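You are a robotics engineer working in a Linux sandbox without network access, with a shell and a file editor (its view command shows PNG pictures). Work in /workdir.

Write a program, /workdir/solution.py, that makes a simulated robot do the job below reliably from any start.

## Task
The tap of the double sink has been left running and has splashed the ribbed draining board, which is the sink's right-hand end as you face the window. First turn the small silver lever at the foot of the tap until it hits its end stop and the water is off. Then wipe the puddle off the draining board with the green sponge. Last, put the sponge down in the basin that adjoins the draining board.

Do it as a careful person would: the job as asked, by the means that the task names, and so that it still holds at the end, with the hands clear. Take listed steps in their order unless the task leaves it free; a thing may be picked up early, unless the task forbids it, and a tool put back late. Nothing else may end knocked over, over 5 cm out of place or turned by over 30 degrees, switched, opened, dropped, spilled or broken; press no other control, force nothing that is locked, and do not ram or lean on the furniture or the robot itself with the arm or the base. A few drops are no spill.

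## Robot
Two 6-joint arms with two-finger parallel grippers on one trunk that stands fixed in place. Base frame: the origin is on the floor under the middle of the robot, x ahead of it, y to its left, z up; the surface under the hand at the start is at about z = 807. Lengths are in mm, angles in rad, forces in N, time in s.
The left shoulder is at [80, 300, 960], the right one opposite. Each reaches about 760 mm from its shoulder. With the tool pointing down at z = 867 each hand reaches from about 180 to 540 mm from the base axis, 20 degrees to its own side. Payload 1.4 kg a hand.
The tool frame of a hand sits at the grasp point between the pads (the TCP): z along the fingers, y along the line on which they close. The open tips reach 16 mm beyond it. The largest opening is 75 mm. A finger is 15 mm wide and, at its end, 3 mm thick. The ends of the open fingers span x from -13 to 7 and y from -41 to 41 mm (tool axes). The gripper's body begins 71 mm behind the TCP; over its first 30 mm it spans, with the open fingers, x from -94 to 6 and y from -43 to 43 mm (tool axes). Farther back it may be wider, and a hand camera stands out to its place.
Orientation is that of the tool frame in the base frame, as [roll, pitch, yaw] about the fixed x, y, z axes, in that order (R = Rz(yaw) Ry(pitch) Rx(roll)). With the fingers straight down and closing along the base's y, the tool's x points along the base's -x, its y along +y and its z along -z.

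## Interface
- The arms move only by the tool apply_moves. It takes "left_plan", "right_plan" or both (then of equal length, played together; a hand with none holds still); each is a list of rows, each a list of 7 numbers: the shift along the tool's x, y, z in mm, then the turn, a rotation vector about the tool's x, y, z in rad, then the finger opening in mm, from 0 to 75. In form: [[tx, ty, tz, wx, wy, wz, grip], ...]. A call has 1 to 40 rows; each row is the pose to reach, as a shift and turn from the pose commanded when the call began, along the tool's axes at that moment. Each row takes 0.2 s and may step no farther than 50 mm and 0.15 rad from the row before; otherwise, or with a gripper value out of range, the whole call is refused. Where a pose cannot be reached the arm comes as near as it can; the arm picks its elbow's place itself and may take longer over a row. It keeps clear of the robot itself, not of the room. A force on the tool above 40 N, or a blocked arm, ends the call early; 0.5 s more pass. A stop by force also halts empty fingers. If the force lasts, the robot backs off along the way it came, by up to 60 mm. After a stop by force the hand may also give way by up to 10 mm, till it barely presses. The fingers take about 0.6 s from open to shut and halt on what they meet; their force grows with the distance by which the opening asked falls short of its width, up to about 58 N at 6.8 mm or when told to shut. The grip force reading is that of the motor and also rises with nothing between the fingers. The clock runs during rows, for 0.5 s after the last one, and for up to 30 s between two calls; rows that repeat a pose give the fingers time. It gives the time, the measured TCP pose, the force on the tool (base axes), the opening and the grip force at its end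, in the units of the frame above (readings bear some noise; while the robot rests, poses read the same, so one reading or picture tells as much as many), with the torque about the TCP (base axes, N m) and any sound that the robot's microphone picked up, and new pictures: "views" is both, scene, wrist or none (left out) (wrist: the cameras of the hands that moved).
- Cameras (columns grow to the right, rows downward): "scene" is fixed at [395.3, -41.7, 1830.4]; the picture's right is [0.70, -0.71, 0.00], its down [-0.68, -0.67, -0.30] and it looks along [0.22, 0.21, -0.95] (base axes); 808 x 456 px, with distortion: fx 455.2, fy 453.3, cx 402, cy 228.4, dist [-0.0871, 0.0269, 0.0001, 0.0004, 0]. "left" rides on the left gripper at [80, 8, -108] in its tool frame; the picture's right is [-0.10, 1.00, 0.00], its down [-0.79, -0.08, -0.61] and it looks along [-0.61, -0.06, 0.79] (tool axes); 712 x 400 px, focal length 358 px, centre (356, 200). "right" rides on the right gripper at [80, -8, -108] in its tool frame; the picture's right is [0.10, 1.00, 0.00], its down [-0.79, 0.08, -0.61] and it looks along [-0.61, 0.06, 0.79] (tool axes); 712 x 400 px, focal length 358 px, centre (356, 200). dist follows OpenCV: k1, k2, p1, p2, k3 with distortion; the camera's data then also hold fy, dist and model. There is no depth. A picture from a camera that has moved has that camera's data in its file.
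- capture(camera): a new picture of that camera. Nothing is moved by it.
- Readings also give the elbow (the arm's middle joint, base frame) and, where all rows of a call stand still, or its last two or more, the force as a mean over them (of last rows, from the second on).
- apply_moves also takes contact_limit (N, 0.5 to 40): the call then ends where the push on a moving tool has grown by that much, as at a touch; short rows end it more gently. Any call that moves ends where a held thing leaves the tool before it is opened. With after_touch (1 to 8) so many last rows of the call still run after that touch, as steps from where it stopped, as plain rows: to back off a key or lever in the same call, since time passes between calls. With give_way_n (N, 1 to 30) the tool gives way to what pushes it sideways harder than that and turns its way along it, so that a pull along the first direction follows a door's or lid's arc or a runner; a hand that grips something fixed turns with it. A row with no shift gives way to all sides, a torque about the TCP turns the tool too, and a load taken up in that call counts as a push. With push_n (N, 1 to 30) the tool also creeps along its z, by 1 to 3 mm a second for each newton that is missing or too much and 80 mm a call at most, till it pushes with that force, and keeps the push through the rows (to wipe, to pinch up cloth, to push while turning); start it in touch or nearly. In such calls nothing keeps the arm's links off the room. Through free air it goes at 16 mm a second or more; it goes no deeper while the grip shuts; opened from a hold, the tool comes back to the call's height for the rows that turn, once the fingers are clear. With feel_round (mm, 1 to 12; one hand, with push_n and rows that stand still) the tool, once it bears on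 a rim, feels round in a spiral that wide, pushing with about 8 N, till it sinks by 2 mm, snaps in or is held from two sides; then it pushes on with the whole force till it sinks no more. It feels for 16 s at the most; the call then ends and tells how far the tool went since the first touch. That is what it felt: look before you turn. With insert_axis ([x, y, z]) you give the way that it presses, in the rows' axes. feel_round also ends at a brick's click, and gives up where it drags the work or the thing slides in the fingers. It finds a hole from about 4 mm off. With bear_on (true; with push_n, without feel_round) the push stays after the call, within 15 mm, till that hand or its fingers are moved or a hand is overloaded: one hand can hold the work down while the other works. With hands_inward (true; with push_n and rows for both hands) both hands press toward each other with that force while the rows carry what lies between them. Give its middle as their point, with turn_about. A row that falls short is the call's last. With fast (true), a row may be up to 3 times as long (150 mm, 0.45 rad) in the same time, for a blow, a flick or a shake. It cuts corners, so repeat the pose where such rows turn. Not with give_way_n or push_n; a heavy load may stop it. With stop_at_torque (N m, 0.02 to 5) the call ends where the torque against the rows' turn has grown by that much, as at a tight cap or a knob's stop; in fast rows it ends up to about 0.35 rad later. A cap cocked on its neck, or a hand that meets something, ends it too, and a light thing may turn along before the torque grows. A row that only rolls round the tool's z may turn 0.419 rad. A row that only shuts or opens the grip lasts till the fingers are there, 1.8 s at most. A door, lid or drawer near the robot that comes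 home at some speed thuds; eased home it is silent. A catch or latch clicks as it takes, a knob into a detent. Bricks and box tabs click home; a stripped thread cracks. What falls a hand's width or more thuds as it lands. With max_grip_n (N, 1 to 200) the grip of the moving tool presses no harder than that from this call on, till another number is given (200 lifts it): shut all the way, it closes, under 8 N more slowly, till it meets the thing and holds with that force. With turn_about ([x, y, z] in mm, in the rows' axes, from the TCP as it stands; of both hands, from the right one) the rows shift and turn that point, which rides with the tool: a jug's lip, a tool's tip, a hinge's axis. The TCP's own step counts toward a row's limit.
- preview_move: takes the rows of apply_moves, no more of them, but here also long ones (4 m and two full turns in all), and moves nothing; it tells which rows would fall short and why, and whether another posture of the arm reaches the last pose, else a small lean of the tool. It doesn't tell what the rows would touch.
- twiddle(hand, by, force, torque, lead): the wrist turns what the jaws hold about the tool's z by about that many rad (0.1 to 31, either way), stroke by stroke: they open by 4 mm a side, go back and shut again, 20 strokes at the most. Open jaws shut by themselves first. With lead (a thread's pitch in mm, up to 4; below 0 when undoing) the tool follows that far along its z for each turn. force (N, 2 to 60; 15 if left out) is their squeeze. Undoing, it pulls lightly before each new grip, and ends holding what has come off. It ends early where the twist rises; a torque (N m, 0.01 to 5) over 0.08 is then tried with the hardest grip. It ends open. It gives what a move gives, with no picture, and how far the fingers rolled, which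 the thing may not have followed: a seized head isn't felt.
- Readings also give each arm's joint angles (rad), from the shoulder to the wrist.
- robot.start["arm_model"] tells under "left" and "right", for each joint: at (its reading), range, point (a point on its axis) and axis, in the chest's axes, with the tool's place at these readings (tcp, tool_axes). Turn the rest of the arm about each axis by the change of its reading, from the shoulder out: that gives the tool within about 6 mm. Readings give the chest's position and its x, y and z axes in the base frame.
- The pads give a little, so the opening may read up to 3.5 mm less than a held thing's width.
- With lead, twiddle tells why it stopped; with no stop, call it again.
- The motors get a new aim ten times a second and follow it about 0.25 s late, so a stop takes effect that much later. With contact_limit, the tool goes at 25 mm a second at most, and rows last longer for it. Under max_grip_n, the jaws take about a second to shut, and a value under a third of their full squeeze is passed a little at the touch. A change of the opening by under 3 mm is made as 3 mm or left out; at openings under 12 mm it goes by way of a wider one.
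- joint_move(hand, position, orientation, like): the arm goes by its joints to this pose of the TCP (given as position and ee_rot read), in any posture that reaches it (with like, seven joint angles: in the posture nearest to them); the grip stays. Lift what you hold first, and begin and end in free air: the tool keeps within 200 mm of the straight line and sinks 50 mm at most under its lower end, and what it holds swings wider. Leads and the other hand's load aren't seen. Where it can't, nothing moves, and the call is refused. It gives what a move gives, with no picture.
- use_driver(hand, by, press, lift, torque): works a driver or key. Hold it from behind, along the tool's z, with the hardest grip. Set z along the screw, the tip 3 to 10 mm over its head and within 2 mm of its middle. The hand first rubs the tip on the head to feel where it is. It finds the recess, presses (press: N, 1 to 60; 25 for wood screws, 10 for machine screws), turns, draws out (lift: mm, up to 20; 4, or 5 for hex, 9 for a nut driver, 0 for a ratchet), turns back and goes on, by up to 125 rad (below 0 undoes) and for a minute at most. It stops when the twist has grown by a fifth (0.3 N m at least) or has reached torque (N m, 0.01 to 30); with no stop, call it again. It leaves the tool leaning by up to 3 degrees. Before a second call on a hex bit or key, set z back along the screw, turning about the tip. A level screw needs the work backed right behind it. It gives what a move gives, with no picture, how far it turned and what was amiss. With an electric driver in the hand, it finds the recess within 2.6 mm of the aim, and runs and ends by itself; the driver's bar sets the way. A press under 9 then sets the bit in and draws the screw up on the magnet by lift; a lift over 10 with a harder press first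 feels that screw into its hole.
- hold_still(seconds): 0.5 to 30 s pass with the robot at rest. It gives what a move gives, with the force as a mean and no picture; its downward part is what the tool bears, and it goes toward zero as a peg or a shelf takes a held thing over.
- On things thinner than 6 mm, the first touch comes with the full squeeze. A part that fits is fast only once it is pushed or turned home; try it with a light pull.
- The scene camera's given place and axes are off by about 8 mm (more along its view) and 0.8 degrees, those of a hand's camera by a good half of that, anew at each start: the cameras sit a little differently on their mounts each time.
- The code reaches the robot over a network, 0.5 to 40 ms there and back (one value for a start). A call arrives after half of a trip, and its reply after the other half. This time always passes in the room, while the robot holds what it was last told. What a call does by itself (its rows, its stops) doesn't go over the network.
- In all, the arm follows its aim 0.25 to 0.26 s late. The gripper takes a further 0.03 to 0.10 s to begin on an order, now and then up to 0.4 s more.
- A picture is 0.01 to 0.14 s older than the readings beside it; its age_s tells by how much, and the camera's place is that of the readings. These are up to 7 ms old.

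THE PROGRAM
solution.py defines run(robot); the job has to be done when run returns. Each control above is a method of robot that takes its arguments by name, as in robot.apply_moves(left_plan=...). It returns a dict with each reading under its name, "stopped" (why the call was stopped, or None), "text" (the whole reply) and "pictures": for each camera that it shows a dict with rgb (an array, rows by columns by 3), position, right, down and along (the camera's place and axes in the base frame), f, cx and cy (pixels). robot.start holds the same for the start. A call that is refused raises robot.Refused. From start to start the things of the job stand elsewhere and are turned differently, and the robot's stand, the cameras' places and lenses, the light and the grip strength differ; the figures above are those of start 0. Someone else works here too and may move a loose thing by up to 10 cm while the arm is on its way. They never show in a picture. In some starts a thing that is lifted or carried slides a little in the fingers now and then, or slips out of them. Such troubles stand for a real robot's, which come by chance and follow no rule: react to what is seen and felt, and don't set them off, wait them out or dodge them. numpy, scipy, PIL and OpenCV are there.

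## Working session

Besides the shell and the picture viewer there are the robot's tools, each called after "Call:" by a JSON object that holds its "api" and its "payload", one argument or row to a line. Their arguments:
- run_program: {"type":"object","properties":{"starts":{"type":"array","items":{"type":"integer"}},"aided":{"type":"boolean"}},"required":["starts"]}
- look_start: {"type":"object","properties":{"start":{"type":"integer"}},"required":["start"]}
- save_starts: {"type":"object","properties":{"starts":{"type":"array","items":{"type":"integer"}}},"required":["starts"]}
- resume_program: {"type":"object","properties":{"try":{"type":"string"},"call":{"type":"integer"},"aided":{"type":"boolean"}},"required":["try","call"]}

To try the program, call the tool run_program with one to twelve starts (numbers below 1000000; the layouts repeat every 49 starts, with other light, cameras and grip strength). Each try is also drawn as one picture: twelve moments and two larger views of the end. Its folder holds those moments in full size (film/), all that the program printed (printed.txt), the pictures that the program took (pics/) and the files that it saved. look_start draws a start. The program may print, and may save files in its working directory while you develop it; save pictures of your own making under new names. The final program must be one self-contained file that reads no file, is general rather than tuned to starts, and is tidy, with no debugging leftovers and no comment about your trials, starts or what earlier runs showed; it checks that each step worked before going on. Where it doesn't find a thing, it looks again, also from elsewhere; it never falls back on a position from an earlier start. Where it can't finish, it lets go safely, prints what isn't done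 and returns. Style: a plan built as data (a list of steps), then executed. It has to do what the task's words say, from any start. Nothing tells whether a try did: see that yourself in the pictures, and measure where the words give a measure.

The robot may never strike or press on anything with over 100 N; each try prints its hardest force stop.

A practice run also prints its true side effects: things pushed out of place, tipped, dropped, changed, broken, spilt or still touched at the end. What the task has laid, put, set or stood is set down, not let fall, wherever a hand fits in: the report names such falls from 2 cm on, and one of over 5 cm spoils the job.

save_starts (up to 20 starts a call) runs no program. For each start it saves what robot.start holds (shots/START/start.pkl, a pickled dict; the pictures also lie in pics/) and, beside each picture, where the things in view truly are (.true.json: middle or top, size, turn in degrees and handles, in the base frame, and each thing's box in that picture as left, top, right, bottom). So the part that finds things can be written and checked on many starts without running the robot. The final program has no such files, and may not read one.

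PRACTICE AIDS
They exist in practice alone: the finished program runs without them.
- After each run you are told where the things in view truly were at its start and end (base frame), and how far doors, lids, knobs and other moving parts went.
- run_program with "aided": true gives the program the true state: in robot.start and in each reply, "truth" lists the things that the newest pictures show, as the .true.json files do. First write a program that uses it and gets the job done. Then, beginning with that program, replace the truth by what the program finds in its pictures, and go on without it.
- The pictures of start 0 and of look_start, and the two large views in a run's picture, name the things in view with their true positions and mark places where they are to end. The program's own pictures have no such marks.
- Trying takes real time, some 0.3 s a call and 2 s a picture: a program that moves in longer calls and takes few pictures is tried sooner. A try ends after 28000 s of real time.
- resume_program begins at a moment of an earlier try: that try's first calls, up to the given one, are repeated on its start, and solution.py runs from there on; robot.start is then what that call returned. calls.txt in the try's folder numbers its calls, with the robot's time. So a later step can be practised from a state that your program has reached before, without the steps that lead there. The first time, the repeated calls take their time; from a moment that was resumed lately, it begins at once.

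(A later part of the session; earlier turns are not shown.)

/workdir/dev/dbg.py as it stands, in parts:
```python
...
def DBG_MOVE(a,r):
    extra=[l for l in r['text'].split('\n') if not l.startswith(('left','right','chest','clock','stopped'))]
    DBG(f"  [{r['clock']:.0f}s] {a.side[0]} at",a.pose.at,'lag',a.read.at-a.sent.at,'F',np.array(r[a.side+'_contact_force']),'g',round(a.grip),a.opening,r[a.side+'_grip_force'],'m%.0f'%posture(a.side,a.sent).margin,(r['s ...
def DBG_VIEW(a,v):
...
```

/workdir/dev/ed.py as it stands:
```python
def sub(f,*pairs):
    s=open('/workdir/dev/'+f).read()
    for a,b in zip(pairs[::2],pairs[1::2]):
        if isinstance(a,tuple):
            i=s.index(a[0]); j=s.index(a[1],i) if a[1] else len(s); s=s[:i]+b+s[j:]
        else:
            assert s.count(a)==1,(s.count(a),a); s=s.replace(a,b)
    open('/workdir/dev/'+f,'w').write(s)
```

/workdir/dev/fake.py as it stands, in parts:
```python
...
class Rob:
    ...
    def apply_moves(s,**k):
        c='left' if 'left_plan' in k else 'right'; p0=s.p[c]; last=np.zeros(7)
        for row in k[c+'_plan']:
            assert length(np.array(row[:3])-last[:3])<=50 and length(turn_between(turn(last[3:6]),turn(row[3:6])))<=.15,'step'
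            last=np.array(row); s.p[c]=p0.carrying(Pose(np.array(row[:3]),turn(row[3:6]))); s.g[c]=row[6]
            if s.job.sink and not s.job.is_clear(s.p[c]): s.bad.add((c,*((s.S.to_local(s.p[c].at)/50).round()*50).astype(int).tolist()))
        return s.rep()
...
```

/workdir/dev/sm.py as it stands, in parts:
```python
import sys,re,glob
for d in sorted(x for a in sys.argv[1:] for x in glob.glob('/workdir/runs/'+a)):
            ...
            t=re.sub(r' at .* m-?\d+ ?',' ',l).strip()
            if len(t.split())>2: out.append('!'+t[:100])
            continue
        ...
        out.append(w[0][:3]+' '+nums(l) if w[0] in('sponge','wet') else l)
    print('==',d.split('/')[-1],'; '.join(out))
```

```bash
cd /workdir/dev; python sm.py '017*'
```

```text
== 017_start1000 tap -7,0,7,50,.39; tap -9,0,-0,51,.44; lever n25 f17 a2; stream-0.016; pud -74,-254,26,.06; pud -108,-260,42,.15; spo 45,-318,18,133,.95; TAKEr 44,-65; v11:8,1,3,2,.96; v12:1,-3,-1,-0,.96; wet 0,0,1; wet 188,0,0; wet 0,0,.00; wet 136,0,0; LAYr -108,-338,18,-1; spo -101,-332,18,-1,.96; TAKEl 38,49; v32:-9,-2,10,.69,.98; v33:3,-0,-2,-0,.97; LAYl 50,-40,-150,-16; spo 59,-45,-147,163,.97
== 017_start1001 tap -10,7,-2,50,.38; tap -1,0,-1,50,.42; ![46s] l stopped in row 3 (left hand): the arm was blocked (hand on something outside); the command s; ![48s] l stopped in row 5 (left hand): the force on the tool passed its limit at 41 N (the readings s; ![49s] l  stops so far: 2, the hardest at 41 N; ![50s] l  stops so far: 2, the hardest at 41 N; ![53s] l  stops so far: 2, the hardest at 41 N; ![56s] l  stops so far: 2, the hardest at 41 N; lever n17 f18 a43; ![60s] l  stops so far: 2, the hardest at 41 N; ![61s] l  stops so far: 2, the hardest at 41 N; ![63s] l  stops so far: 2, the hardest at 41 N; ![64s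] l  stops so far: 2, the hardest at 41 N; ![65s] l  stops so far: 2, the hardest at 41 N; ![68s] l  stops so far: 2, the hardest at 41 N; ![69s] l  stops so far: 2, the hardest at 41 N; ![71s] l  stops so far: 2, the hardest at 41 N; ![72s] l  stops so far: 2, the hardest at 41 N; ![73s] l  stops so far: 2, the hardest at 41 N; ![74s] l  stops so far: 2, the hardest at 41 N; ![77s] l  stops so far: 2, the hardest at 41 N; ![79s] l  stops so far: 2, the hardest at 41 N; ![80s] l  stops so far: 2, the hardest at 41 N; ![81s] l  stops so far: 2, the hardest at 41 N; ![82s] l  stops so far: 2, the hardest at 41 N; ![83s] l  stops so far: 2, the hardest at 41 N; ![84s] l  stops so far: 2, the hardest at 41 N; ![85s] l  stops so far: 2, the hardest at 41 N; ![86s] l  stops so far: 2, the hardest at 41 N; ![87s] l  stops so far: 2, the hardest at 41 N; ![88s] l  stops so far: 2, the hardest at 41 N; ![89s] l  stops so far: 2, the hardest at 41 N; ![90s] l  stops so far: 2, the hardest at 41 N; ![90s] l  stops so far: 2, the hardest at 41 N; ![91s] l  stops so far: 2, the hardest at 41 N; ![92s] l  stops so far: 2, the hardest at 41 N; ![93s] l  stops so far: 2, the hardest at 41 N; ![94s] l  stops so far: 2, the hardest at 41 N; ![95s] l  stops so far: 2, the hardest at 41 N; ![96s] l  stops so far: 2, the hardest at 41 N; ![98s] l stopped in row 2 (left hand): the arm was blocked (hand on something outside); the command s; ![99s] l stopped in row 4 (left hand): the force on the tool passed its limit at 49 N (the readings s; ![100s] l  stops so far: 4, the hardest at 49 N; ![102s] l  stops so far: 4, the hardest at 49 N; ![104s] l  stops so far: 4, the hardest at 49 N; ![107s] l  stops so far: 4, the hardest at 49 N; lever n19 f19 a36; ![111s] l  stops so far: 4, the hardest at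 49 N; ![112s] l  stops so far: 4, the hardest at 49 N; ![114s] l  stops so far: 4, the hardest at 49 N; ![115s] l  stops so far: 4, the hardest at 49 N; ![116s] l  stops so far: 4, the hardest at 49 N; ![119s] l  stops so far: 4, the hardest at 49 N; ![120s] l  stops so far: 4, the hardest at 49 N; ![122s] l  stops so far: 4, the hardest at 49 N; ![123s] l  stops so far: 4, the hardest at 49 N; ![124s] l  stops so far: 4, the hardest at 49 N; ![125s] l  stops so far: 4, the hardest at 49 N; ![128s] l  stops so far: 4, the hardest at 49 N; ![130s] l  stops so far: 4, the hardest at 49 N; ![131s] l  stops so far: 4, the hardest at 49 N; ![132s] l  stops so far: 4, the hardest at 49 N; ![133s] l  stops so far: 4, the hardest at 49 N; ![134s] l  stops so far: 4, the hardest at 49 N; ![135s] l  stops so far: 4, the hardest at 49 N; ![136s] l  stops so far: 4, the hardest at 49 N; ![137s] l  stops so far: 4, the hardest at 49 N; ![138s] l  stops so far: 4, the hardest at 49 N; ![139s] l  stops so far: 4, the hardest at 49 N; ![140s] l  stops so far: 4, the hardest at 49 N; ![141s] l  stops so far: 4, the hardest at 49 N; ![142s] l  stops so far: 4, the hardest at 49 N; ![143s] l  stops so far: 4, the hardest at 49 N; ![144s] l  stops so far: 4, the hardest at 49 N; ![145s] l  stops so far: 4, the hardest at 49 N; ![146s] l  stops so far: 4, the hardest at 49 N; ![147s] l  stops so far: 4, the hardest at 49 N; ![148s] l  stops so far: 4, the hardest at 49 N; ![149s] l  stops so far: 4, the hardest at 49 N; ![150s] l  stops so far: 4, the hardest at 49 N; ![150s] l  stops so far: 4, the hardest at 49 N; ![151s] l  stops so far: 4, the hardest at 49 N; ![153s] l stopped in row 2 (left hand): the arm was blocked (hand on something outside); the command ; ![154s] l stopped in row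 4 (left hand): the force on the tool passed its limit at 41 N (the readings ; ![155s] l  stops so far: 6, the hardest at 49 N; ![157s] l  stops so far: 6, the hardest at 49 N; ![159s] l  stops so far: 6, the hardest at 49 N; ![163s] l  stops so far: 6, the hardest at 49 N; lever n23 f22 a13; ![166s] l  stops so far: 6, the hardest at 49 N; ![168s] l  stops so far: 6, the hardest at 49 N; ![169s] l  stops so far: 6, the hardest at 49 N; ![170s] l  stops so far: 6, the hardest at 49 N; ![172s] l  stops so far: 6, the hardest at 49 N; ![174s] l  stops so far: 6, the hardest at 49 N; ![175s] l  stops so far: 6, the hardest at 49 N; ![177s] l  stops so far: 6, the hardest at 49 N; ![178s] l  stops so far: 6, the hardest at 49 N; ![179s] l  stops so far: 6, the hardest at 49 N; ![180s] l  stops so far: 6, the hardest at 49 N; ![183s] l  stops so far: 6, the hardest at 49 N; ![184s] l  stops so far: 6, the hardest at 49 N; ![185s] l  stops so far: 6, the hardest at 49 N; ![186s] l  stops so far: 6, the hardest at 49 N; ![188s] l  stops so far: 6, the hardest at 49 N; ![189s] l  stops so far: 6, the hardest at 49 N; ![190s] l  stops so far: 6, the hardest at 49 N; ![193s] l  stops so far: 6, the hardest at 49 N; ![196s] l  stops so far: 6, the hardest at 49 N; lever n3 f6 a4; stream-0.007; pud -104,-248,50,.16; spo 151,-215,18,-17,.90; DRAGr -92,-39,0,55; ![202s] r  stops so far: 6, the hardest at 49 N; ![203s] r  stops so far: 6, the hardest at 49 N; v19:19,-13,2,.73,.98; ![209s] r  stops so far: 6, the hardest at 49 N; spo 151,-215,18,163,.89; DRAGr -93,-83,0,55; ![215s] r  stops so far: 6, the hardest at 49 N; ![216s] r  stops so far: 6, the hardest at 49 N; v21:0,-0,-0,.69,.99; ![217s] r  stops so far: 6, the hardest at 49 N; v22:4,-1,-1,-0,.99; ![219s] r  stops so far: 6,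 the hardest at 49 N; ![220s] r  stops so far: 6, the hardest at 49 N; ![221s] r  stops so far: 6, the hardest at 49 N; ![222s] r  stops so far: 6, the hardest at 49 N; ![224s] r  stops so far: 6, the hardest at 49 N; ![225s] r  stops so far: 6, the hardest at 49 N; ![227s] r  stops so far: 6, the hardest at 49 N; ![229s] r  stops so far: 6, the hardest at 49 N; ![231s] r  stops so far: 6, the hardest at 49 N; ![233s] r  stops so far: 6, the hardest at 49 N; ![236s] r  stops so far: 6, the hardest at 49 N; ![241s] r  stops so far: 6, the hardest at 49 N; spo 41,-307,18,-16,.94; TAKEr 38,-32; ![246s] r  stops so far: 6, the hardest at 49 N; ![247s] r  stops so far: 6, the hardest at 49 N; v25:-8,10,1,-1,.98; ![248s] r  stops so far: 6, the hardest at 49 N; v26:3,0,-2,-0,.97; ![249s] r  stops so far: 6, the hardest at 49 N; ![250s] r  stops so far: 6, the hardest at 49 N; ![252s] r  stops so far: 6, the hardest at 49 N; ![253s] r  stops so far: 6, the hardest at 49 N; ![254s] r  stops so far: 6, the hardest at 49 N; ![256s] r  stops so far: 6, the hardest at 49 N; ![259s] r  stops so far: 6, the hardest at 49 N; ![260s] r  stops so far: 6, the hardest at 49 N; ![262s] r  stops so far: 6, the hardest at 49 N; ![262s] r  stops so far: 6, the hardest at 49 N; ![263s] r  stops so far: 6, the hardest at 49 N; ![264s] r  stops so far: 6, the hardest at 49 N; ![265s] r  stops so far: 6, the hardest at 49 N; ![270s] r  stops so far: 6, the hardest at 49 N; ![274s] r  stops so far: 6, the hardest at 49 N; ![276s] r  stops so far: 6, the hardest at 49 N; ![277s] r  stops so far: 6, the hardest at 49 N; ![278s] r  stops so far: 6, the hardest at 49 N; ![279s] r  stops so far: 6, the hardest at 49 N; ![280s] r  stops so far: 6, the hardest at 49 N; ![281s] r  stops so far: 6, the hardest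 at 49 N; ![282s] r  stops so far: 6, the hardest at 49 N; ![283s] r  stops so far: 6, the hardest at 49 N; ![287s] r  stops so far: 6, the hardest at 49 N; ![291s] r  stops so far: 6, the hardest at 49 N; ![293s] r  stops so far: 6, the hardest at 49 N; ![295s] r  stops so far: 6, the hardest at 49 N; ![296s] r  stops so far: 6, the hardest at 49 N; ![297s] r  stops so far: 6, the hardest at 49 N; ![298s] r  stops so far: 6, the hardest at 49 N; ![299s] r  stops so far: 6, the hardest at 49 N; ![300s] r  stops so far: 6, the hardest at 49 N; ![301s] r  stops so far: 6, the hardest at 49 N; ![305s] r  stops so far: 6, the hardest at 49 N; ![310s] r  stops so far: 6, the hardest at 49 N; ![312s] r  stops so far: 6, the hardest at 49 N; ![314s] r  stops so far: 6, the hardest at 49 N; wet 0,0,0; LAYr -108,-338,18,-31; ![317s] r  stops so far: 6, the hardest at 49 N; ![318s] r  stops so far: 6, the hardest at 49 N; ![320s] r  stops so far: 6, the hardest at 49 N; ![320s] r  stops so far: 6, the hardest at 49 N; ![321s] r  stops so far: 6, the hardest at 49 N; ![322s] r  stops so far: 6, the hardest at 49 N; ![323s] r  stops so far: 6, the hardest at 49 N; ![324s] r  stops so far: 6, the hardest at 49 N; ![326s] r  stops so far: 6, the hardest at 49 N; ![327s] r  stops so far: 6, the hardest at 49 N; ![333s] r  stops so far: 6, the hardest at 49 N; spo -104,-341,18,-31,.93; TAKEl 38,19; ![338s] l  stops so far: 6, the hardest at 49 N; ![339s] l  stops so far: 6, the hardest at 49 N; v38:-11,4,7,-1,.96; ![341s] l  stops so far: 6, the hardest at 49 N; v39:2,1,-1,.16,.95; ![342s] l  stops so far: 6, the hardest at 49 N; ![344s] l  stops so far: 6, the hardest at 49 N; v40hold?0,.01; ![345s] l  stops so far: 6, the hardest at 49 N; ![347s] l  stops so far: 6, the hardest at 49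 N; ![352s] l  stops so far: 6, the hardest at 49 N; spo -105,-341,18,149,.95; TAKEl 38,20; ![357s] l  stops so far: 6, the hardest at 49 N; ![358s] l  stops so far: 6, the hardest at 49 N; v42:-3,-0,2,-1,.96; ![360s] l  stops so far: 6, the hardest at 49 N; v43:2,1,-1,-0,.95; ![361s] l  stops so far: 6, the hardest at 49 N; ![363s] l  stops so far: 6, the hardest at 49 N; v44hold?0,.08; ![364s] l  stops so far: 6, the hardest at 49 N; ![366s] l  stops so far: 6, the hardest at 49 N; ![370s] l  stops so far: 6, the hardest at 49 N; spo -104,-341,18,-30,.95; TAKEl 38,20; ![376s] l  stops so far: 6, the hardest at 49 N; ![377s] l  stops so far: 6, the hardest at 49 N; v46:-2,-0,1,-1,.95; ![379s] l  stops so far: 6, the hardest at 49 N; v47:2,-0,-1,.01,.95; ![380s] l  stops so far: 6, the hardest at 49 N; ![382s] l  stops so far: 6, the hardest at 49 N; v48hold?0,.10; ![383s] l  stops so far: 6, the hardest at 49 N; ![385s] l  stops so far: 6, the hardest at 49 N; ![390s] l  stops so far: 6, the hardest at 49 N; spo -104,-341,18,149,.94; TAKEl 38,20; ![395s] l  stops so far: 6, the hardest at 49 N; ![396s] l  stops so far: 6, the hardest at 49 N; v50:-2,0,2,-1,.96; ![398s] l  stops so far: 6, the hardest at 49 N; v51:3,0,-2,-0,.96; ![399s] l  stops so far: 6, the hardest at 49 N; ![401s] l  stops so far: 6, the hardest at 49 N; v52hold?0,0; ![402s] l  stops so far: 6, the hardest at 49 N; ![404s] l  stops so far: 6, the hardest at 49 N; ![409s] l  stops so far: 6, the hardest at 49 N; spo -104,-341,18,-31,.95; TAKEl 38,20; ![414s] l  stops so far: 6, the hardest at 49 N; ![415s] l  stops so far: 6, the hardest at 49 N; v54:-2,-0,1,-1,.96; ![417s] l  stops so far: 6, the hardest at 49 N; v55:2,0,-1,-0,.96; ![418s] l  stops so far: 6, the hardest at 49 N; ![420s] l  stops so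 far: 6, the hardest at 49 N; v56hold?0,.17; ![421s] l  stops so far: 6, the hardest at 49 N; ![423s] l  stops so far: 6, the hardest at 49 N; ![428s] l  stops so far: 6, the hardest at 49 N; spo -104,-341,18,149,.95; TAKEl 38,20; ![434s] l  stops so far: 6, the hardest at 49 N; ![434s] l  stops so far: 6, the hardest at 49 N; v58:-2,-0,1,-1,.96; ![436s] l  stops so far: 6, the hardest at 49 N; v59:2,-0,-1,-0,.95; ![438s] l  stops so far: 6, the hardest at 49 N; ![439s] l  stops so far: 6, the hardest at 49 N; v60hold?0,0; ![441s] l  stops so far: 6, the hardest at 49 N; ![442s] l  stops so far: 6, the hardest at 49 N; ![447s] l  stops so far: 6, the hardest at 49 N; spo -104,-341,18,149,.95; TAKEl 38,20; ![453s] l  stops so far: 6, the hardest at 49 N; ![454s] l  stops so far: 6, the hardest at 49 N; v62:-3,-0,2,-1,.96; ![455s] l  stops so far: 6, the hardest at 49 N; v63:2,1,-1,.12,.95; ![457s] l  stops so far: 6, the hardest at 49 N; ![458s] l  stops so far: 6, the hardest at 49 N; v64hold?0,.17; ![460s] l  stops so far: 6, the hardest at 49 N; ![461s] l  stops so far: 6, the hardest at 49 N; ![466s] l  stops so far: 6, the hardest at 49 N; spo -104,-341,18,-31,.95; TAKEl 38,20; ![472s] l  stops so far: 6, the hardest at 49 N; ![473s] l  stops so far: 6, the hardest at 49 N; v66:-2,-0,1,-1,.95; ![474s] l  stops so far: 6, the hardest at 49 N; v67:2,1,-1,.04,.96; ![476s] l  stops so far: 6, the hardest at 49 N; ![477s] l  stops so far: 6, the hardest at 49 N; v68hold?0,.07; ![479s] l  stops so far: 6, the hardest at 49 N; ![480s] l  stops so far: 6, the hardest at 49 N; ![485s] l  stops so far: 6, the hardest at 49 N; spo -104,-341,18,149,.94; TAKEl 38,20; ![490s] l  stops so far: 6, the hardest at 49 N; ![492s] l  stops so far: 6, the hardest at 49 N; v70:-2,-1,1,-1,.96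; ![493s] l  stops so far: 6, the hardest at 49 N; v71:2,1,-1,.16,.95; ![495s] l  stops so far: 6, the hardest at 49 N; ![496s] l  stops so far: 6, the hardest at 49 N; v72hold?0,.04; ![498s] l  stops so far: 6, the hardest at 49 N; ![499s] l  stops so far: 6, the hardest at 49 N; ![504s] l  stops so far: 6, the hardest at 49 N; spo -104,-341,18,149,.95; TAKEl 38,20; ![510s] l  stops so far: 6, the hardest at 49 N; ![510s] l  stops so far: 6, the hardest at 49 N; v74:-2,-0,1,-1,.96; ![512s] l  stops so far: 6, the hardest at 49 N; v75:3,0,-1,-0,.95; ![514s] l  stops so far: 6, the hardest at 49 N; ![515s] l  stops so far: 6, the hardest at 49 N; v76hold?0,0; ![516s] l  stops so far: 6, the hardest at 49 N; ![518s] l  stops so far: 6, the hardest at 49 N; ![523s] l  stops so far: 6, the hardest at 49 N; spo -104,-341,18,149,.95; TAKEl 38,20; ![528s] l  stops so far: 6, the hardest at 49 N; ![529s] l  stops so far: 6, the hardest at 49 N; v78:-3,-1,1,-1,.96; ![531s] l  stops so far: 6, the hardest at 49 N; v79:2,1,-1,.12,.95; ![532s] l  stops so far: 6, the hardest at 49 N; ![534s] l  stops so far: 6, the hardest at 49 N; v80hold?0,.08; ![535s] l  stops so far: 6, the hardest at 49 N; ![537s] l  stops so far: 6, the hardest at 49 N; ![542s] l  stops so far: 6, the hardest at 49 N; spo -104,-341,18,149,.95; TAKEl 38,20; ![547s] l  stops so far: 6, the hardest at 49 N; ![548s] l  stops so far: 6, the hardest at 49 N; v82:-3,-1,1,-1,.96; ![550s] l  stops so far: 6, the hardest at 49 N; v83:3,1,-2,-0,.95; ![552s] l  stops so far: 6, the hardest at 49 N; ![553s] l  stops so far: 6, the hardest at 49 N; v84hold?0,.03; ![554s] l  stops so far: 6, the hardest at 49 N; ![556s] l  stops so far: 6, the hardest at 49 N; ![561s] l  stops so far: 6, the hardest at 49 N; spo -104,-341,18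,-31,.93; TAKEl 38,20; ![566s] l  stops so far: 6, the hardest at 49 N; ![567s] l  stops so far: 6, the hardest at 49 N; v86:-2,-1,1,-1,.96; ![569s] l  stops so far: 6, the hardest at 49 N; v87:2,1,-1,-0,.95; ![570s] l  stops so far: 6, the hardest at 49 N; ![572s] l  stops so far: 6, the hardest at 49 N; LAYl 50,-40,-150,-16; ![578s] l  stops so far: 6, the hardest at 49 N; v88hold?0,0; ![580s] l  stops so far: 6, the hardest at 49 N; ![581s] l  stops so far: 6, the hardest at 49 N; ![586s] l  stops so far: 6, the hardest at 49 N
< truncated lines 4-12 >
...s so far: 2, the hardest at 47 N; ![110s] l  stops so far: 2, the hardest at 47 N; ![114s] l  stops so far: 2, the hardest at 47 N; lever n10 f11 a4; stream-0.018; pud -106,-266,46,.13; spo 73,-302,18,81,.94; DRAGr -99,10,0,48; ![119s] r  stops so far: 2, the hardest at 47 N; ![120s] r  stops so far: 2, the hardest at 47 N; v14:-23,-1,7,-0,.97; ![125s] r  stops so far: 2, the hardest at 47 N; spo 73,-302,18,81,.94; DRAGr -75,7,0,48; ![130s] r  stops so far: 2, the hardest at 47 N; ![131s] r  stops so far: 2, the hardest at 47 N; v16:0,1,-2,-0,.98; ![133s] r  stops so far: 2, the hardest at 47 N; v17:0,-0,-2,.09,.98; ![134s] r  stops so far: 2, the hardest at 47 N; ![135s] r  stops so far: 2, the hardest at 47 N; ![136s] r  stops so far: 2, the hardest at 47 N; ![137s] r  stops so far: 2, the hardest at 47 N; ![139s] r  stops so far: 2, the hardest at 47 N; ![141s] r  stops so far: 2, the hardest at 47 N; ![143s] r  stops so far: 2, the hardest at 47 N; ![145s] r  stops so far: 2, the hardest at 47 N; ![151s] r  stops so far: 2, the hardest at 47 N; spo -5,-305,18,79,.92; TAKEr 30,62; ![155s] r  stops so far: 2, the hardest at 47 N; ![156s] r  stops so far: 2, the hardest at 47 N; v20:0,-5,2,-1,.97; ![157s] r  stops so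 far: 2, the hardest at 47 N; v21:0,2,-1,1,.97; ![158s] r  stops so far: 2, the hardest at 47 N; ![160s] r  stops so far: 2, the hardest at 47 N; ![161s] r  stops so far: 2, the hardest at 47 N; ![162s] r stopped in row 2 (right hand): the held thing left the tool; the commanded pose is now the ; ![164s] r  stops so far: 2, the hardest at 47 N; ![167s] r  stops so far: 2, the hardest at 47 N; ![168s] r  stops so far: 2, the hardest at 47 N; ![169s] r  stops so far: 2, the hardest at 47 N; ![170s] r  stops so far: 2, the hardest at 47 N; ![172s] r  stops so far: 2, the hardest at 47 N; ![176s] r  stops so far: 2, the hardest at 47 N; ![180s] r  stops so far: 2, the hardest at 47 N; ![182s] r  stops so far: 2, the hardest at 47 N; ![184s] r  stops so far: 2, the hardest at 47 N; ![185s] r  stops so far: 2, the hardest at 47 N; ![186s] r  stops so far: 2, the hardest at 47 N; ![187s] r  stops so far: 2, the hardest at 47 N; ![188s] r  stops so far: 2, the hardest at 47 N; ![192s] r  stops so far: 2, the hardest at 47 N; ![197s] r  stops so far: 2, the hardest at 47 N; ![199s] r  stops so far: 2, the hardest at 47 N; ![201s] r  stops so far: 2, the hardest at 47 N; ![202s] r  stops so far: 2, the hardest at 47 N; ![203s] r  stops so far: 2, the hardest at 47 N; ![204s] r  stops so far: 2, the hardest at 47 N; ![205s] r  stops so far: 2, the hardest at 47 N; ![209s] r  stops so far: 2, the hardest at 47 N; ![214s] r  stops so far: 2, the hardest at 47 N; ![216s] r  stops so far: 2, the hardest at 47 N; ![219s] r  stops so far: 2, the hardest at 47 N; wet 0,0,0; LAYr -108,-338,18,-58; ![222s] r  stops so far: 2, the hardest at 47 N; ![223s] r  stops so far: 2, the hardest at 47 N; ![224s] r  stops so far: 2, the hardest at 47 N; ![225s] r  stops so far: 2, the hardest at 47 N;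 ![226s] r  stops so far: 2, the hardest at 47 N; ![227s] r  stops so far: 2, the hardest at 47 N; ![228s] r  stops so far: 2, the hardest at 47 N; ![230s] r  stops so far: 2, the hardest at 47 N; ![231s] r  stops so far: 2, the hardest at 47 N; ![237s] r  stops so far: 2, the hardest at 47 N; spo -104,-346,18,122,.94; TAKEl 44,-9; ![243s] l  stops so far: 2, the hardest at 47 N; ![244s] l  stops so far: 2, the hardest at 47 N; v33:-6,21,4,.02,.95; ![245s] l  stops so far: 2, the hardest at 47 N; v34:2,0,-2,.07,.94; ![247s] l  stops so far: 2, the hardest at 47 N; ![248s] l  stops so far: 2, the hardest at 47 N; ![249s] l  stops so far: 2, the hardest at 47 N; ![251s] l  stops so far: 2, the hardest at 47 N; v35hold?0,0; ![252s] l  stops so far: 2, the hardest at 47 N; ![254s] l  stops so far: 2, the hardest at 47 N; ![258s] l  stops so far: 2, the hardest at 47 N; spo -104,-346,18,-58,.94; TAKEl 38,-10; ![264s] l  stops so far: 2, the hardest at 47 N; ![265s] l  stops so far: 2, the hardest at 47 N; v37:-2,-0,3,-0,.95; ![266s] l  stops so far: 2, the hardest at 47 N; v38:-0,0,-0,.70,.96; ![268s] l  stops so far: 2, the hardest at 47 N; ![268s] l  stops so far: 2, the hardest at 47 N; ![270s] l  stops so far: 2, the hardest at 47 N; ![272s] l  stops so far: 2, the hardest at 47 N; v39hold?0,0; ![273s] l  stops so far: 2, the hardest at 47 N; ![274s] l  stops so far: 2, the hardest at 47 N; ![279s] l  stops so far: 2, the hardest at 47 N; spo -104,-346,18,122,.93; TAKEl 38,-9; ![284s] l  stops so far: 2, the hardest at 47 N; ![286s] l  stops so far: 2, the hardest at 47 N; v41:0,1,0,.11,.95; ![287s] l  stops so far: 2, the hardest at 47 N; v42:0,-2,-1,.06,.96; ![288s] l  stops so far: 2, the hardest at 47 N; ![289s] l  stops so far: 2, the hardest at 47 N; ![291s] l  stops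 so far: 2, the hardest at 47 N; ![293s] l  stops so far: 2, the hardest at 47 N; v43hold?0,0; ![294s] l  stops so far: 2, the hardest at 47 N; ![296s] l  stops so far: 2, the hardest at 47 N; ![300s] l  stops so far: 2, the hardest at 47 N; spo -104,-346,18,122,.94; TAKEl 38,-9; ![306s] l  stops so far: 2, the hardest at 47 N; ![307s] l  stops so far: 2, the hardest at 47 N; v45:-0,1,1,-0,.95; ![308s] l  stops so far: 2, the hardest at 47 N; v46:0,-0,-1,.23,.96; ![309s] l  stops so far: 2, the hardest at 47 N; ![310s] l  stops so far: 2, the hardest at 47 N; ![312s] l  stops so far: 2, the hardest at 47 N; ![314s] l  stops so far: 2, the hardest at 47 N; v47hold?0,0; ![315s] l  stops so far: 2, the hardest at 47 N; ![316s] l  stops so far: 2, the hardest at 47 N; ![321s] l  stops so far: 2, the hardest at 47 N; spo -104,-346,18,122,.94; TAKEl 38,-9; ![327s] l  stops so far: 2, the hardest at 47 N; ![328s] l  stops so far: 2, the hardest at 47 N; v49:-0,1,1,-0,.95; ![329s] l  stops so far: 2, the hardest at 47 N; v50:1,-1,-1,.40,.95; ![331s] l  stops so far: 2, the hardest at 47 N; ![332s] l  stops so far: 2, the hardest at 47 N; ![333s] l  stops so far: 2, the hardest at 47 N; ![335s] l  stops so far: 2, the hardest at 47 N; v51hold?0,0; ![336s] l  stops so far: 2, the hardest at 47 N; ![338s] l  stops so far: 2, the hardest at 47 N; ![342s] l  stops so far: 2, the hardest at 47 N; spo -104,-346,18,-58,.94; TAKEl 38,-9; ![348s] l  stops so far: 2, the hardest at 47 N; ![349s] l  stops so far: 2, the hardest at 47 N; v53:-0,1,1,-0,.96; ![350s] l  stops so far: 2, the hardest at 47 N; v54:-0,-1,-1,.67,.95; ![352s] l  stops so far: 2, the hardest at 47 N; ![353s] l  stops so far: 2, the hardest at 47 N; ![354s] l  stops so far: 2, the hardest at 47 N; ![356s] l  stops so far: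 2, the hardest at 47 N; v55hold?0,0; ![357s] l  stops so far: 2, the hardest at 47 N; ![359s] l  stops so far: 2, the hardest at 47 N; ![363s] l  stops so far: 2, the hardest at 47 N; spo -104,-346,18,-58,.94; TAKEl 38,-9; ![369s] l  stops so far: 2, the hardest at 47 N; ![370s] l  stops so far: 2, the hardest at 47 N; v57:-0,0,1,.01,.95; ![371s] l  stops so far: 2, the hardest at 47 N; v58:1,-1,-0,.34,.95; ![372s] l  stops so far: 2, the hardest at 47 N; ![374s] l  stops so far: 2, the hardest at 47 N; ![375s] l  stops so far: 2, the hardest at 47 N; ![377s] l  stops so far: 2, the hardest at 47 N; v59hold?0,0; ![378s] l  stops so far: 2, the hardest at 47 N; ![380s] l  stops so far: 2, the hardest at 47 N; ![384s] l  stops so far: 2, the hardest at 47 N; spo -104,-346,18,122,.94; TAKEl 38,-9; ![390s] l  stops so far: 2, the hardest at 47 N; ![391s] l  stops so far: 2, the hardest at 47 N; v61:-0,1,1,-0,.95; ![392s] l  stops so far: 2, the hardest at 47 N; v62:0,-0,-0,.71,.96; ![394s] l  stops so far: 2, the hardest at 47 N; ![395s] l  stops so far: 2, the hardest at 47 N; ![396s] l  stops so far: 2, the hardest at 47 N; ![398s] l  stops so far: 2, the hardest at 47 N; v63hold?0,0; ![399s] l  stops so far: 2, the hardest at 47 N; ![401s] l  stops so far: 2, the hardest at 47 N; ![405s] l  stops so far: 2, the hardest at 47 N; spo -104,-346,18,122,.94; TAKEl 38,-9; ![411s] l  stops so far: 2, the hardest at 47 N; ![412s] l  stops so far: 2, the hardest at 47 N; v65:-1,1,1,-0,.95; ![413s] l  stops so far: 2, the hardest at 47 N; v66:1,-1,-1,.30,.95; ![415s] l  stops so far: 2, the hardest at 47 N; ![416s] l  stops so far: 2, the hardest at 47 N; ![417s] l  stops so far: 2, the hardest at 47 N; ![419s] l  stops so far: 2, the hardest at 47 N; v67hold?0,0; ![420s] l  stops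 so far: 2, the hardest at 47 N; ![422s] l  stops so far: 2, the hardest at 47 N; ![426s] l  stops so far: 2, the hardest at 47 N; spo -104,-346,18,-58,.94; TAKEl 38,-9; ![432s] l  stops so far: 2, the hardest at 47 N; ![433s] l  stops so far: 2, the hardest at 47 N; v69:-1,2,1,.02,.96; ![434s] l  stops so far: 2, the hardest at 47 N; v70:1,-2,-2,.28,.95; ![436s] l  stops so far: 2, the hardest at 47 N; ![437s] l  stops so far: 2, the hardest at 47 N; ![438s] l  stops so far: 2, the hardest at 47 N; ![440s] l  stops so far: 2, the hardest at 47 N; v71hold?0,0; ![441s] l  stops so far: 2, the hardest at 47 N; ![443s] l  stops so far: 2, the hardest at 47 N; ![447s] l  stops so far: 2, the hardest at 47 N; spo -104,-346,18,122,.94; TAKEl 38,-9; ![453s] l  stops so far: 2, the hardest at 47 N; ![454s] l  stops so far: 2, the hardest at 47 N; v73:-0,1,1,-0,.95; ![455s] l  stops so far: 2, the hardest at 47 N; v74:0,-1,-1,.20,.95; ![457s] l  stops so far: 2, the hardest at 47 N; ![458s] l  stops so far: 2, the hardest at 47 N; ![459s] l  stops so far: 2, the hardest at 47 N; ![461s] l  stops so far: 2, the hardest at 47 N; v75hold?0,0; ![462s] l  stops so far: 2, the hardest at 47 N; ![464s] l  stops so far: 2, the hardest at 47 N; ![468s] l  stops so far: 2, the hardest at 47 N; spo -104,-346,18,-58,.94; TAKEl 38,-9; ![474s] l  stops so far: 2, the hardest at 47 N; ![475s] l  stops so far: 2, the hardest at 47 N; v77:-1,1,1,.10,.96; ![476s] l  stops so far: 2, the hardest at 47 N; v78:0,-0,-1,.28,.95; ![478s] l  stops so far: 2, the hardest at 47 N; ![479s] l  stops so far: 2, the hardest at 47 N; ![480s] l  stops so far: 2, the hardest at 47 N; ![482s] l  stops so far: 2, the hardest at 47 N; v79hold?0,0; ![483s] l  stops so far: 2, the hardest at 47 N; ![485s] l  stops so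 far: 2, the hardest at 47 N; ![489s] l  stops so far: 2, the hardest at 47 N; spo -104,-346,18,-58,.94; TAKEl 38,-9; ![495s] l  stops so far: 2, the hardest at 47 N; ![496s] l  stops so far: 2, the hardest at 47 N; v81:-0,1,0,.16,.96; ![497s] l  stops so far: 2, the hardest at 47 N; v82:0,-0,-1,.26,.96; ![498s] l  stops so far: 2, the hardest at 47 N; ![500s] l  stops so far: 2, the hardest at 47 N; ![501s] l  stops so far: 2, the hardest at 47 N; ![503s] l  stops so far: 2, the hardest at 47 N; LAYl 50,-40,-150,-16; ![509s] l  stops so far: 2, the hardest at 47 N; v83hold?0,0; ![510s] l  stops so far: 2, the hardest at 47 N; ![511s] l  stops so far: 2, the hardest at 47 N; ![516s] l  stops so far: 2, the hardest at 47 N
== 017_start44 tap 24,-0,-11,51,.37; tap 0,2,1,50,.41; ![49s] l stopped in row 3 (left hand): the arm was blocked (hand on something outside); the command s; ![50s] l stopped in row 3 (left hand): the force on the tool passed its limit at 54 N (the readings s; ![51s] l  stops so far: 2, the hardest at 54 N; ![53s] l  stops so far: 2, the hardest at 54 N; ![55s] l  stops so far: 2, the hardest at 54 N; ![58s] l  stops so far: 2, the hardest at 54 N; lever n20 f17 a34; ![61s] l  stops so far: 2, the hardest at 54 N; ![62s] l  stops so far: 2, the hardest at 54 N; ![64s] l  stops so far: 2, the hardest at 54 N; ![65s] l  stops so far: 2, the hardest at 54 N; ![66s] l  stops so far: 2, the hardest at 54 N; ![69s] l  stops so far: 2, the hardest at 54 N; ![70s] l  stops so far: 2, the hardest at 54 N; ![71s] l  stops so far: 2, the hardest at 54 N; ![72s] l  stops so far: 2, the hardest at 54 N; ![74s] l  stops so far: 2, the hardest at 54 N; ![75s] l  stops so far: 2, the hardest at 54 N; ![78s] l  stops so far: 2, the hardest at 54 N; ![79s] l  stops so far: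 2, the hardest at 54 N; ![81s] l  stops so far: 2, the hardest at 54 N; ![82s] l  stops so far: 2, the hardest at 54 N; ![84s] l stopped in row 3 (left hand): the held thing left the tool; the commanded pose is now the  s; ![85s] l  stops so far: 2, the hardest at 54 N; ![86s] l  stops so far: 2, the hardest at 54 N; ![88s] l  stops so far: 2, the hardest at 54 N; ![90s] l  stops so far: 2, the hardest at 54 N; ![93s] l  stops so far: 2, the hardest at 54 N; lever n3 f5 a21; ![96s] l  stops so far: 2, the hardest at 54 N; ![98s] l  stops so far: 2, the hardest at 54 N; ![100s] l  stops so far: 2, the hardest at 54 N; ![102s] l  stops so far: 2, the hardest at 54 N; ![103s] l  stops so far: 2, the hardest at 54 N; ![106s] l  stops so far: 2, the hardest at 54 N; ![107s] l  stops so far: 2, the hardest at 54 N; ![108s] l  stops so far: 2, the hardest at 54 N; ![111s] l  stops so far: 2, the hardest at 54 N; ![112s] l  stops so far: 2, the hardest at 54 N; ![113s] l  stops so far: 2, the hardest at 54 N; ![114s] l  stops so far: 2, the hardest at 54 N; ![116s] l  stops so far: 2, the hardest at 54 N; ![118s] l  stops so far: 2, the hardest at 54 N; ![120s] l  stops so far: 2, the hardest at 54 N; ![124s] l  stops so far: 2, the hardest at 54 N; ![125s] l  stops so far: 2, the hardest at 54 N; ![128s] l  stops so far: 2, the hardest at 54 N; ![129s] l  stops so far: 2, the hardest at 54 N; ![130s] l  stops so far: 2, the hardest at 54 N; ![134s] l  stops so far: 2, the hardest at 54 N; ![135s] l  stops so far: 2, the hardest at 54 N; ![136s] l  stops so far: 2, the hardest at 54 N; ![139s] l  stops so far: 2, the hardest at 54 N; ![140s] l  stops so far: 2, the hardest at 54 N; ![141s] l  stops so far: 2, the hardest at 54 N; ![142s] l  stops so far: 2, the hardest at 54 N;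 ![144s] l  stops so far: 2, the hardest at 54 N; ![146s] l  stops so far: 2, the hardest at 54 N; ![148s] l  stops so far: 2, the hardest at 54 N
```

```bash
cd /workdir/dev && python - <<'E'
from ed import sub
sub('sm.py',"            if len(t.split())>2: out.append('!'+t[:100])","            t=re.sub(r'stops so far.*|stopped in row \\d+ \\(\\w+ hand\\): ','',t)\n            if len(t.split())>2: out.append('!'+t[:50])",
"print('==',d.split('/')[-1],'; '.join(out))","print(('== '+d.split('start')[-1]+' '+'; '.join(out))[:int(os.environ.get('W',700))])","import sys,re,glob","import sys,re,glob,os")
sub('dbg.py',"(r['stopped'] or '')[:90]","(r['stopped'] or '')[:400]","'clock','stopped'))","'clock','stopped','stops so'))")
E
grep -A4 -B2 'was blocked' ../runs/017_start23/log.txt | sed -E 's/ +/ /g' | cut -c1-200; for s in 21 1002 1004 1007 1000; do grep '^lever' ../runs/017_start$s/log.txt | awk '{printf "%.0f:%.0f ",$2,$3}'; echo; done; W=1100 python sm.py '017*1004' '017*1007'; grep -rh -o 'the arm was blocked.\{0,250\}' ../runs/0*/printed.txt ../runs/00*/log.txt 2>/dev/null | sort | uniq -c | head -3
```

```text
 [49s] l at [756. 242.5 908.7] lag [ 84.6 -24.2 222.2] F [-0.4 1.8 14.2] g 0 19.8 46.0 m47 
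lever 17.5 33.658
 [51s] l at [751.6 243.4 907.8] lag [ 80.4 -23.4 221.1] F [-12.4 3.6 2.9] g 0 18.6 40.1 m47 stopped in row 3 (left hand): the arm was blocked (hand on something outside); the command stops so far: 1
 view 6 left
 [52s] l at [748.5 244.4 907. ] lag [-2.4 0.8 1.3] F [-12.6 3.3 3.7] g 0 16.4 42.1 m46 stopped in row 3 (left hand): the force on the tool passed its limit at 47 N (the readings stops so far: 2, the h
 [54s] l at [748.6 244.9 907.4] lag [-2.3 1.3 1.7] F [-0.6 1.5 0.9] g 42 42.2 0.1 m46 stops so far: 2, the hardest at 47 N
 [55s] l at [706. 240.9 893.6] lag [-1.3 5.6 -4.4] F [ 5.6 -0.6 -2.8] g 42 42.2 0.1 m86 stops so far: 2, the hardest at 47 N
4:50 5:50 6:50 7:50 8:50 8:49 9:49 10:48 11:48 12:47 13:47 14:46 14:45 15:43 15:42 16:24 15:4 14:3 15:4 16:4 
4:49 4:48 5:48 6:48 7:48 8:47 8:45 8:43 8:42 8:42 9:39 9:36 9:33 9:29 9:25 9:3 8:-1 8:-1 9:0 10:1 
4:50 5:50 6:50 7:50 8:50 8:50 9:50 10:49 11:49 12:49 13:48 14:47 14:46 15:45 15:42 15:41 15:39 15:37 15:33 15:30 15:29 15:28 16:4 15:3 16:4 17:5 
4:50 5:49 6:50 7:49 8:49 8:49 9:49 10:49 11:49 12:49 13:49 14:49 15:48 16:44 16:39 16:35 16:31 16:29 16:28 17:18 17:3 16:3 17:3 18:4 
4:49 5:49 6:48 7:47 8:45 8:43 8:43 8:38 8:33 8:30 8:29 8:28 9:26 9:25 10:23 10:22 11:22 12:22 13:22 14:22 15:21 16:1 15:0 16:1 17:2 
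== 1004 tap 24,30,-1,50,.39; tap -10,-1,1,51,.41; lever n26 f17 a5; stream-0.027; pud -106,-254,46,.11; spo 54,-316,18,110,.96; DRAGr -112,56,0,48; v10:-26,-22,7,-0,.98; spo 54,-316,18,110,.95; DRAGr -110,59,0,48; v12:-1,-0,-3,.13,.98; v13:2,-0,-1,-1,.98; spo -60,-259,18,-72,.96; TAKEl 44,-30; v16:-0,6,4,-0,.96; v17:-0,-2,-1,-0,.96; wet 0,0,.20; wet 1076,0,0; LAYl -108,-338,18,-50; spo -106,-337,18,-50,.94; TAKEr 44,-63; v30:-4,11,1,.95,.96; v31:3,-1,-1,.02,.96; wet 0,0,.22; wet 0,0,.10; LAYr -108,-286,18,-29; spo -103,-286,18,-28,.93; TAKEl 38,18; v42:-2,-5,3,-0,.97; v43:2,-0,-2,-0,.97; LAYl 50,-40,-150,-18; spo 57,-44,-147,161,.96
== 1007 tap -10,-12,2,50,.41; tap -1,-0,0,50,.40; lever n24 f18 a4; stream-0.022; pud -102,-258,46,.14; spo 108,-361,18,-18,.95; TAKEr 44,-27; v10:-5,9,2,-1,.97; v11:4,-1,-1,.32,.97; wet 0,0,.22; wet 704,0,0; wet 0,0,.21; wet 260,0,.20; LAYr -108,-338,18,-32; spo -103,-343,18,-32,.94; TAKEl 44,18; v31:-12,7,7,-0,.96; v32:3,-1,-1,-1,.94; v33hold?7,.59; LAYl 50,-40,-150,-18; spo 57,-39,-147,-16,.96
```

```bash
cd /workdir && grep -E ' (49|5[0-2])\.' runs/017_start23/calls.txt | cut -c1-400; grep -E ' (66|67)\.' runs/013_start15/calls.txt | cut -c1-400; cat > solution.py <<'E'
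def run(robot):
    print(robot.start["stopped"])
    print(robot.start["left_position"], robot.start["left_ee_rot"])
    r = robot.apply_moves(left_plan=[[0,0,0,0,0,0,45]]*6)
    print(r["stopped"], r["left_position"], r["left_ee_rot"])
E
```

```text
37 49.4 s apply_moves
38 51.0 s apply_moves
39 51.0 s capture
40 52.1 s apply_moves
53 66.9 s apply_moves
54 67.0 s capture
```

Call:
{"api": "resume_program", "payload": {
  "try": "017_start23",
  "call": 38
}}

```text
start 23: the program ran to its end; ended at 53 s after 1 calls; force stops 0; side effects: sponge was laid on the spill, not wiped over it; picture: runs/018_start23/film.png
truly, at the start (base frame, mm): tap lever middle [848.0, 225.0, 909.0], turned to 50.0 degrees (shut 0.0, open 50.0); sponge middle [640.0, -146.0, 866.0]; right sink top [591.0, 151.0, 684.0], turned 175.0 degrees; swivel spout middle [782.0, 266.0, 1100.0], turned to 0.0 degrees (shut -50.0, open 30.0)
truly, at the end (base frame, mm): tap lever middle [842.0, 225.0, 899.0], turned to 13.6 degrees (shut 0.0, open 50.0); sponge middle [640.0, -146.0, 866.0]; right sink top [591.0, 151.0, 684.0], turned 175.0 degrees; soap bar middle [851.0, 112.0, 862.0], turned -180.0 degrees; soap dish middle [851.0, 112.0, 857.0], turned 175.0 degrees; swivel spout middle [782.0, 266.0, 1100.0], turned to -0.0 degrees (shut -50.0, open 30.0)
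truly, parts that move: tap lever turns from 0 (shut) to 50 (open) degrees: 50 at the start, 13.5 to 50 on the way, 13.6 at the end; swivel spout turns from -50 (shut) to 30 (open) degrees: 0 at the start, 0 to 0 on the way, -0 at the end
stopped in row 3 (left hand): the arm was blocked (hand on something outside); the commanded pose is now the measured one
[779.9, 228.3, 909.4] [-0.538, 1.389, -0.372]
None [779.3, 231.6, 906.2] [-0.559, 1.403, -0.37]
```

Call:
{"api": "resume_program", "payload": {
  "try": "017_start23",
  "call": 40
}}

```text
start 23: the program ran to its end; ended at 54 s after 1 calls; force stops 1, the hardest at 47 N; side effects: sponge was laid on the spill, not wiped over it; picture: runs/019_start23/film.png
truly, at the start (base frame, mm): tap lever middle [848.0, 225.0, 909.0], turned to 50.0 degrees (shut 0.0, open 50.0); sponge middle [640.0, -146.0, 866.0]; right sink top [591.0, 151.0, 684.0], turned 175.0 degrees; swivel spout middle [782.0, 266.0, 1100.0], turned to 0.0 degrees (shut -50.0, open 30.0)
truly, at the end (base frame, mm): tap lever middle [842.0, 225.0, 899.0], turned to 12.9 degrees (shut 0.0, open 50.0); sponge middle [640.0, -146.0, 866.0]; right sink top [591.0, 151.0, 684.0], turned 175.0 degrees; soap bar middle [851.0, 112.0, 862.0], turned -180.0 degrees; soap dish middle [851.0, 112.0, 857.0], turned 175.0 degrees; swivel spout middle [782.0, 266.0, 1100.0], turned to -0.0 degrees (shut -50.0, open 30.0)
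truly, parts that move: tap lever turns from 0 (shut) to 50 (open) degrees: 50 at the start, 12.7 to 50 on the way, 12.9 at the end; swivel spout turns from -50 (shut) to 30 (open) degrees: 0 at the start, 0 to 0 on the way, -0 at the end
stopped in row 3 (left hand): the force on the tool passed its limit at 47 N (the readings are from after the stop); the commanded pose is now the measured one
[776.8, 229.1, 908.5] [-0.524, 1.405, -0.456]
None [776.9, 229.6, 908.9] [-0.459, 1.409, -0.398]
```

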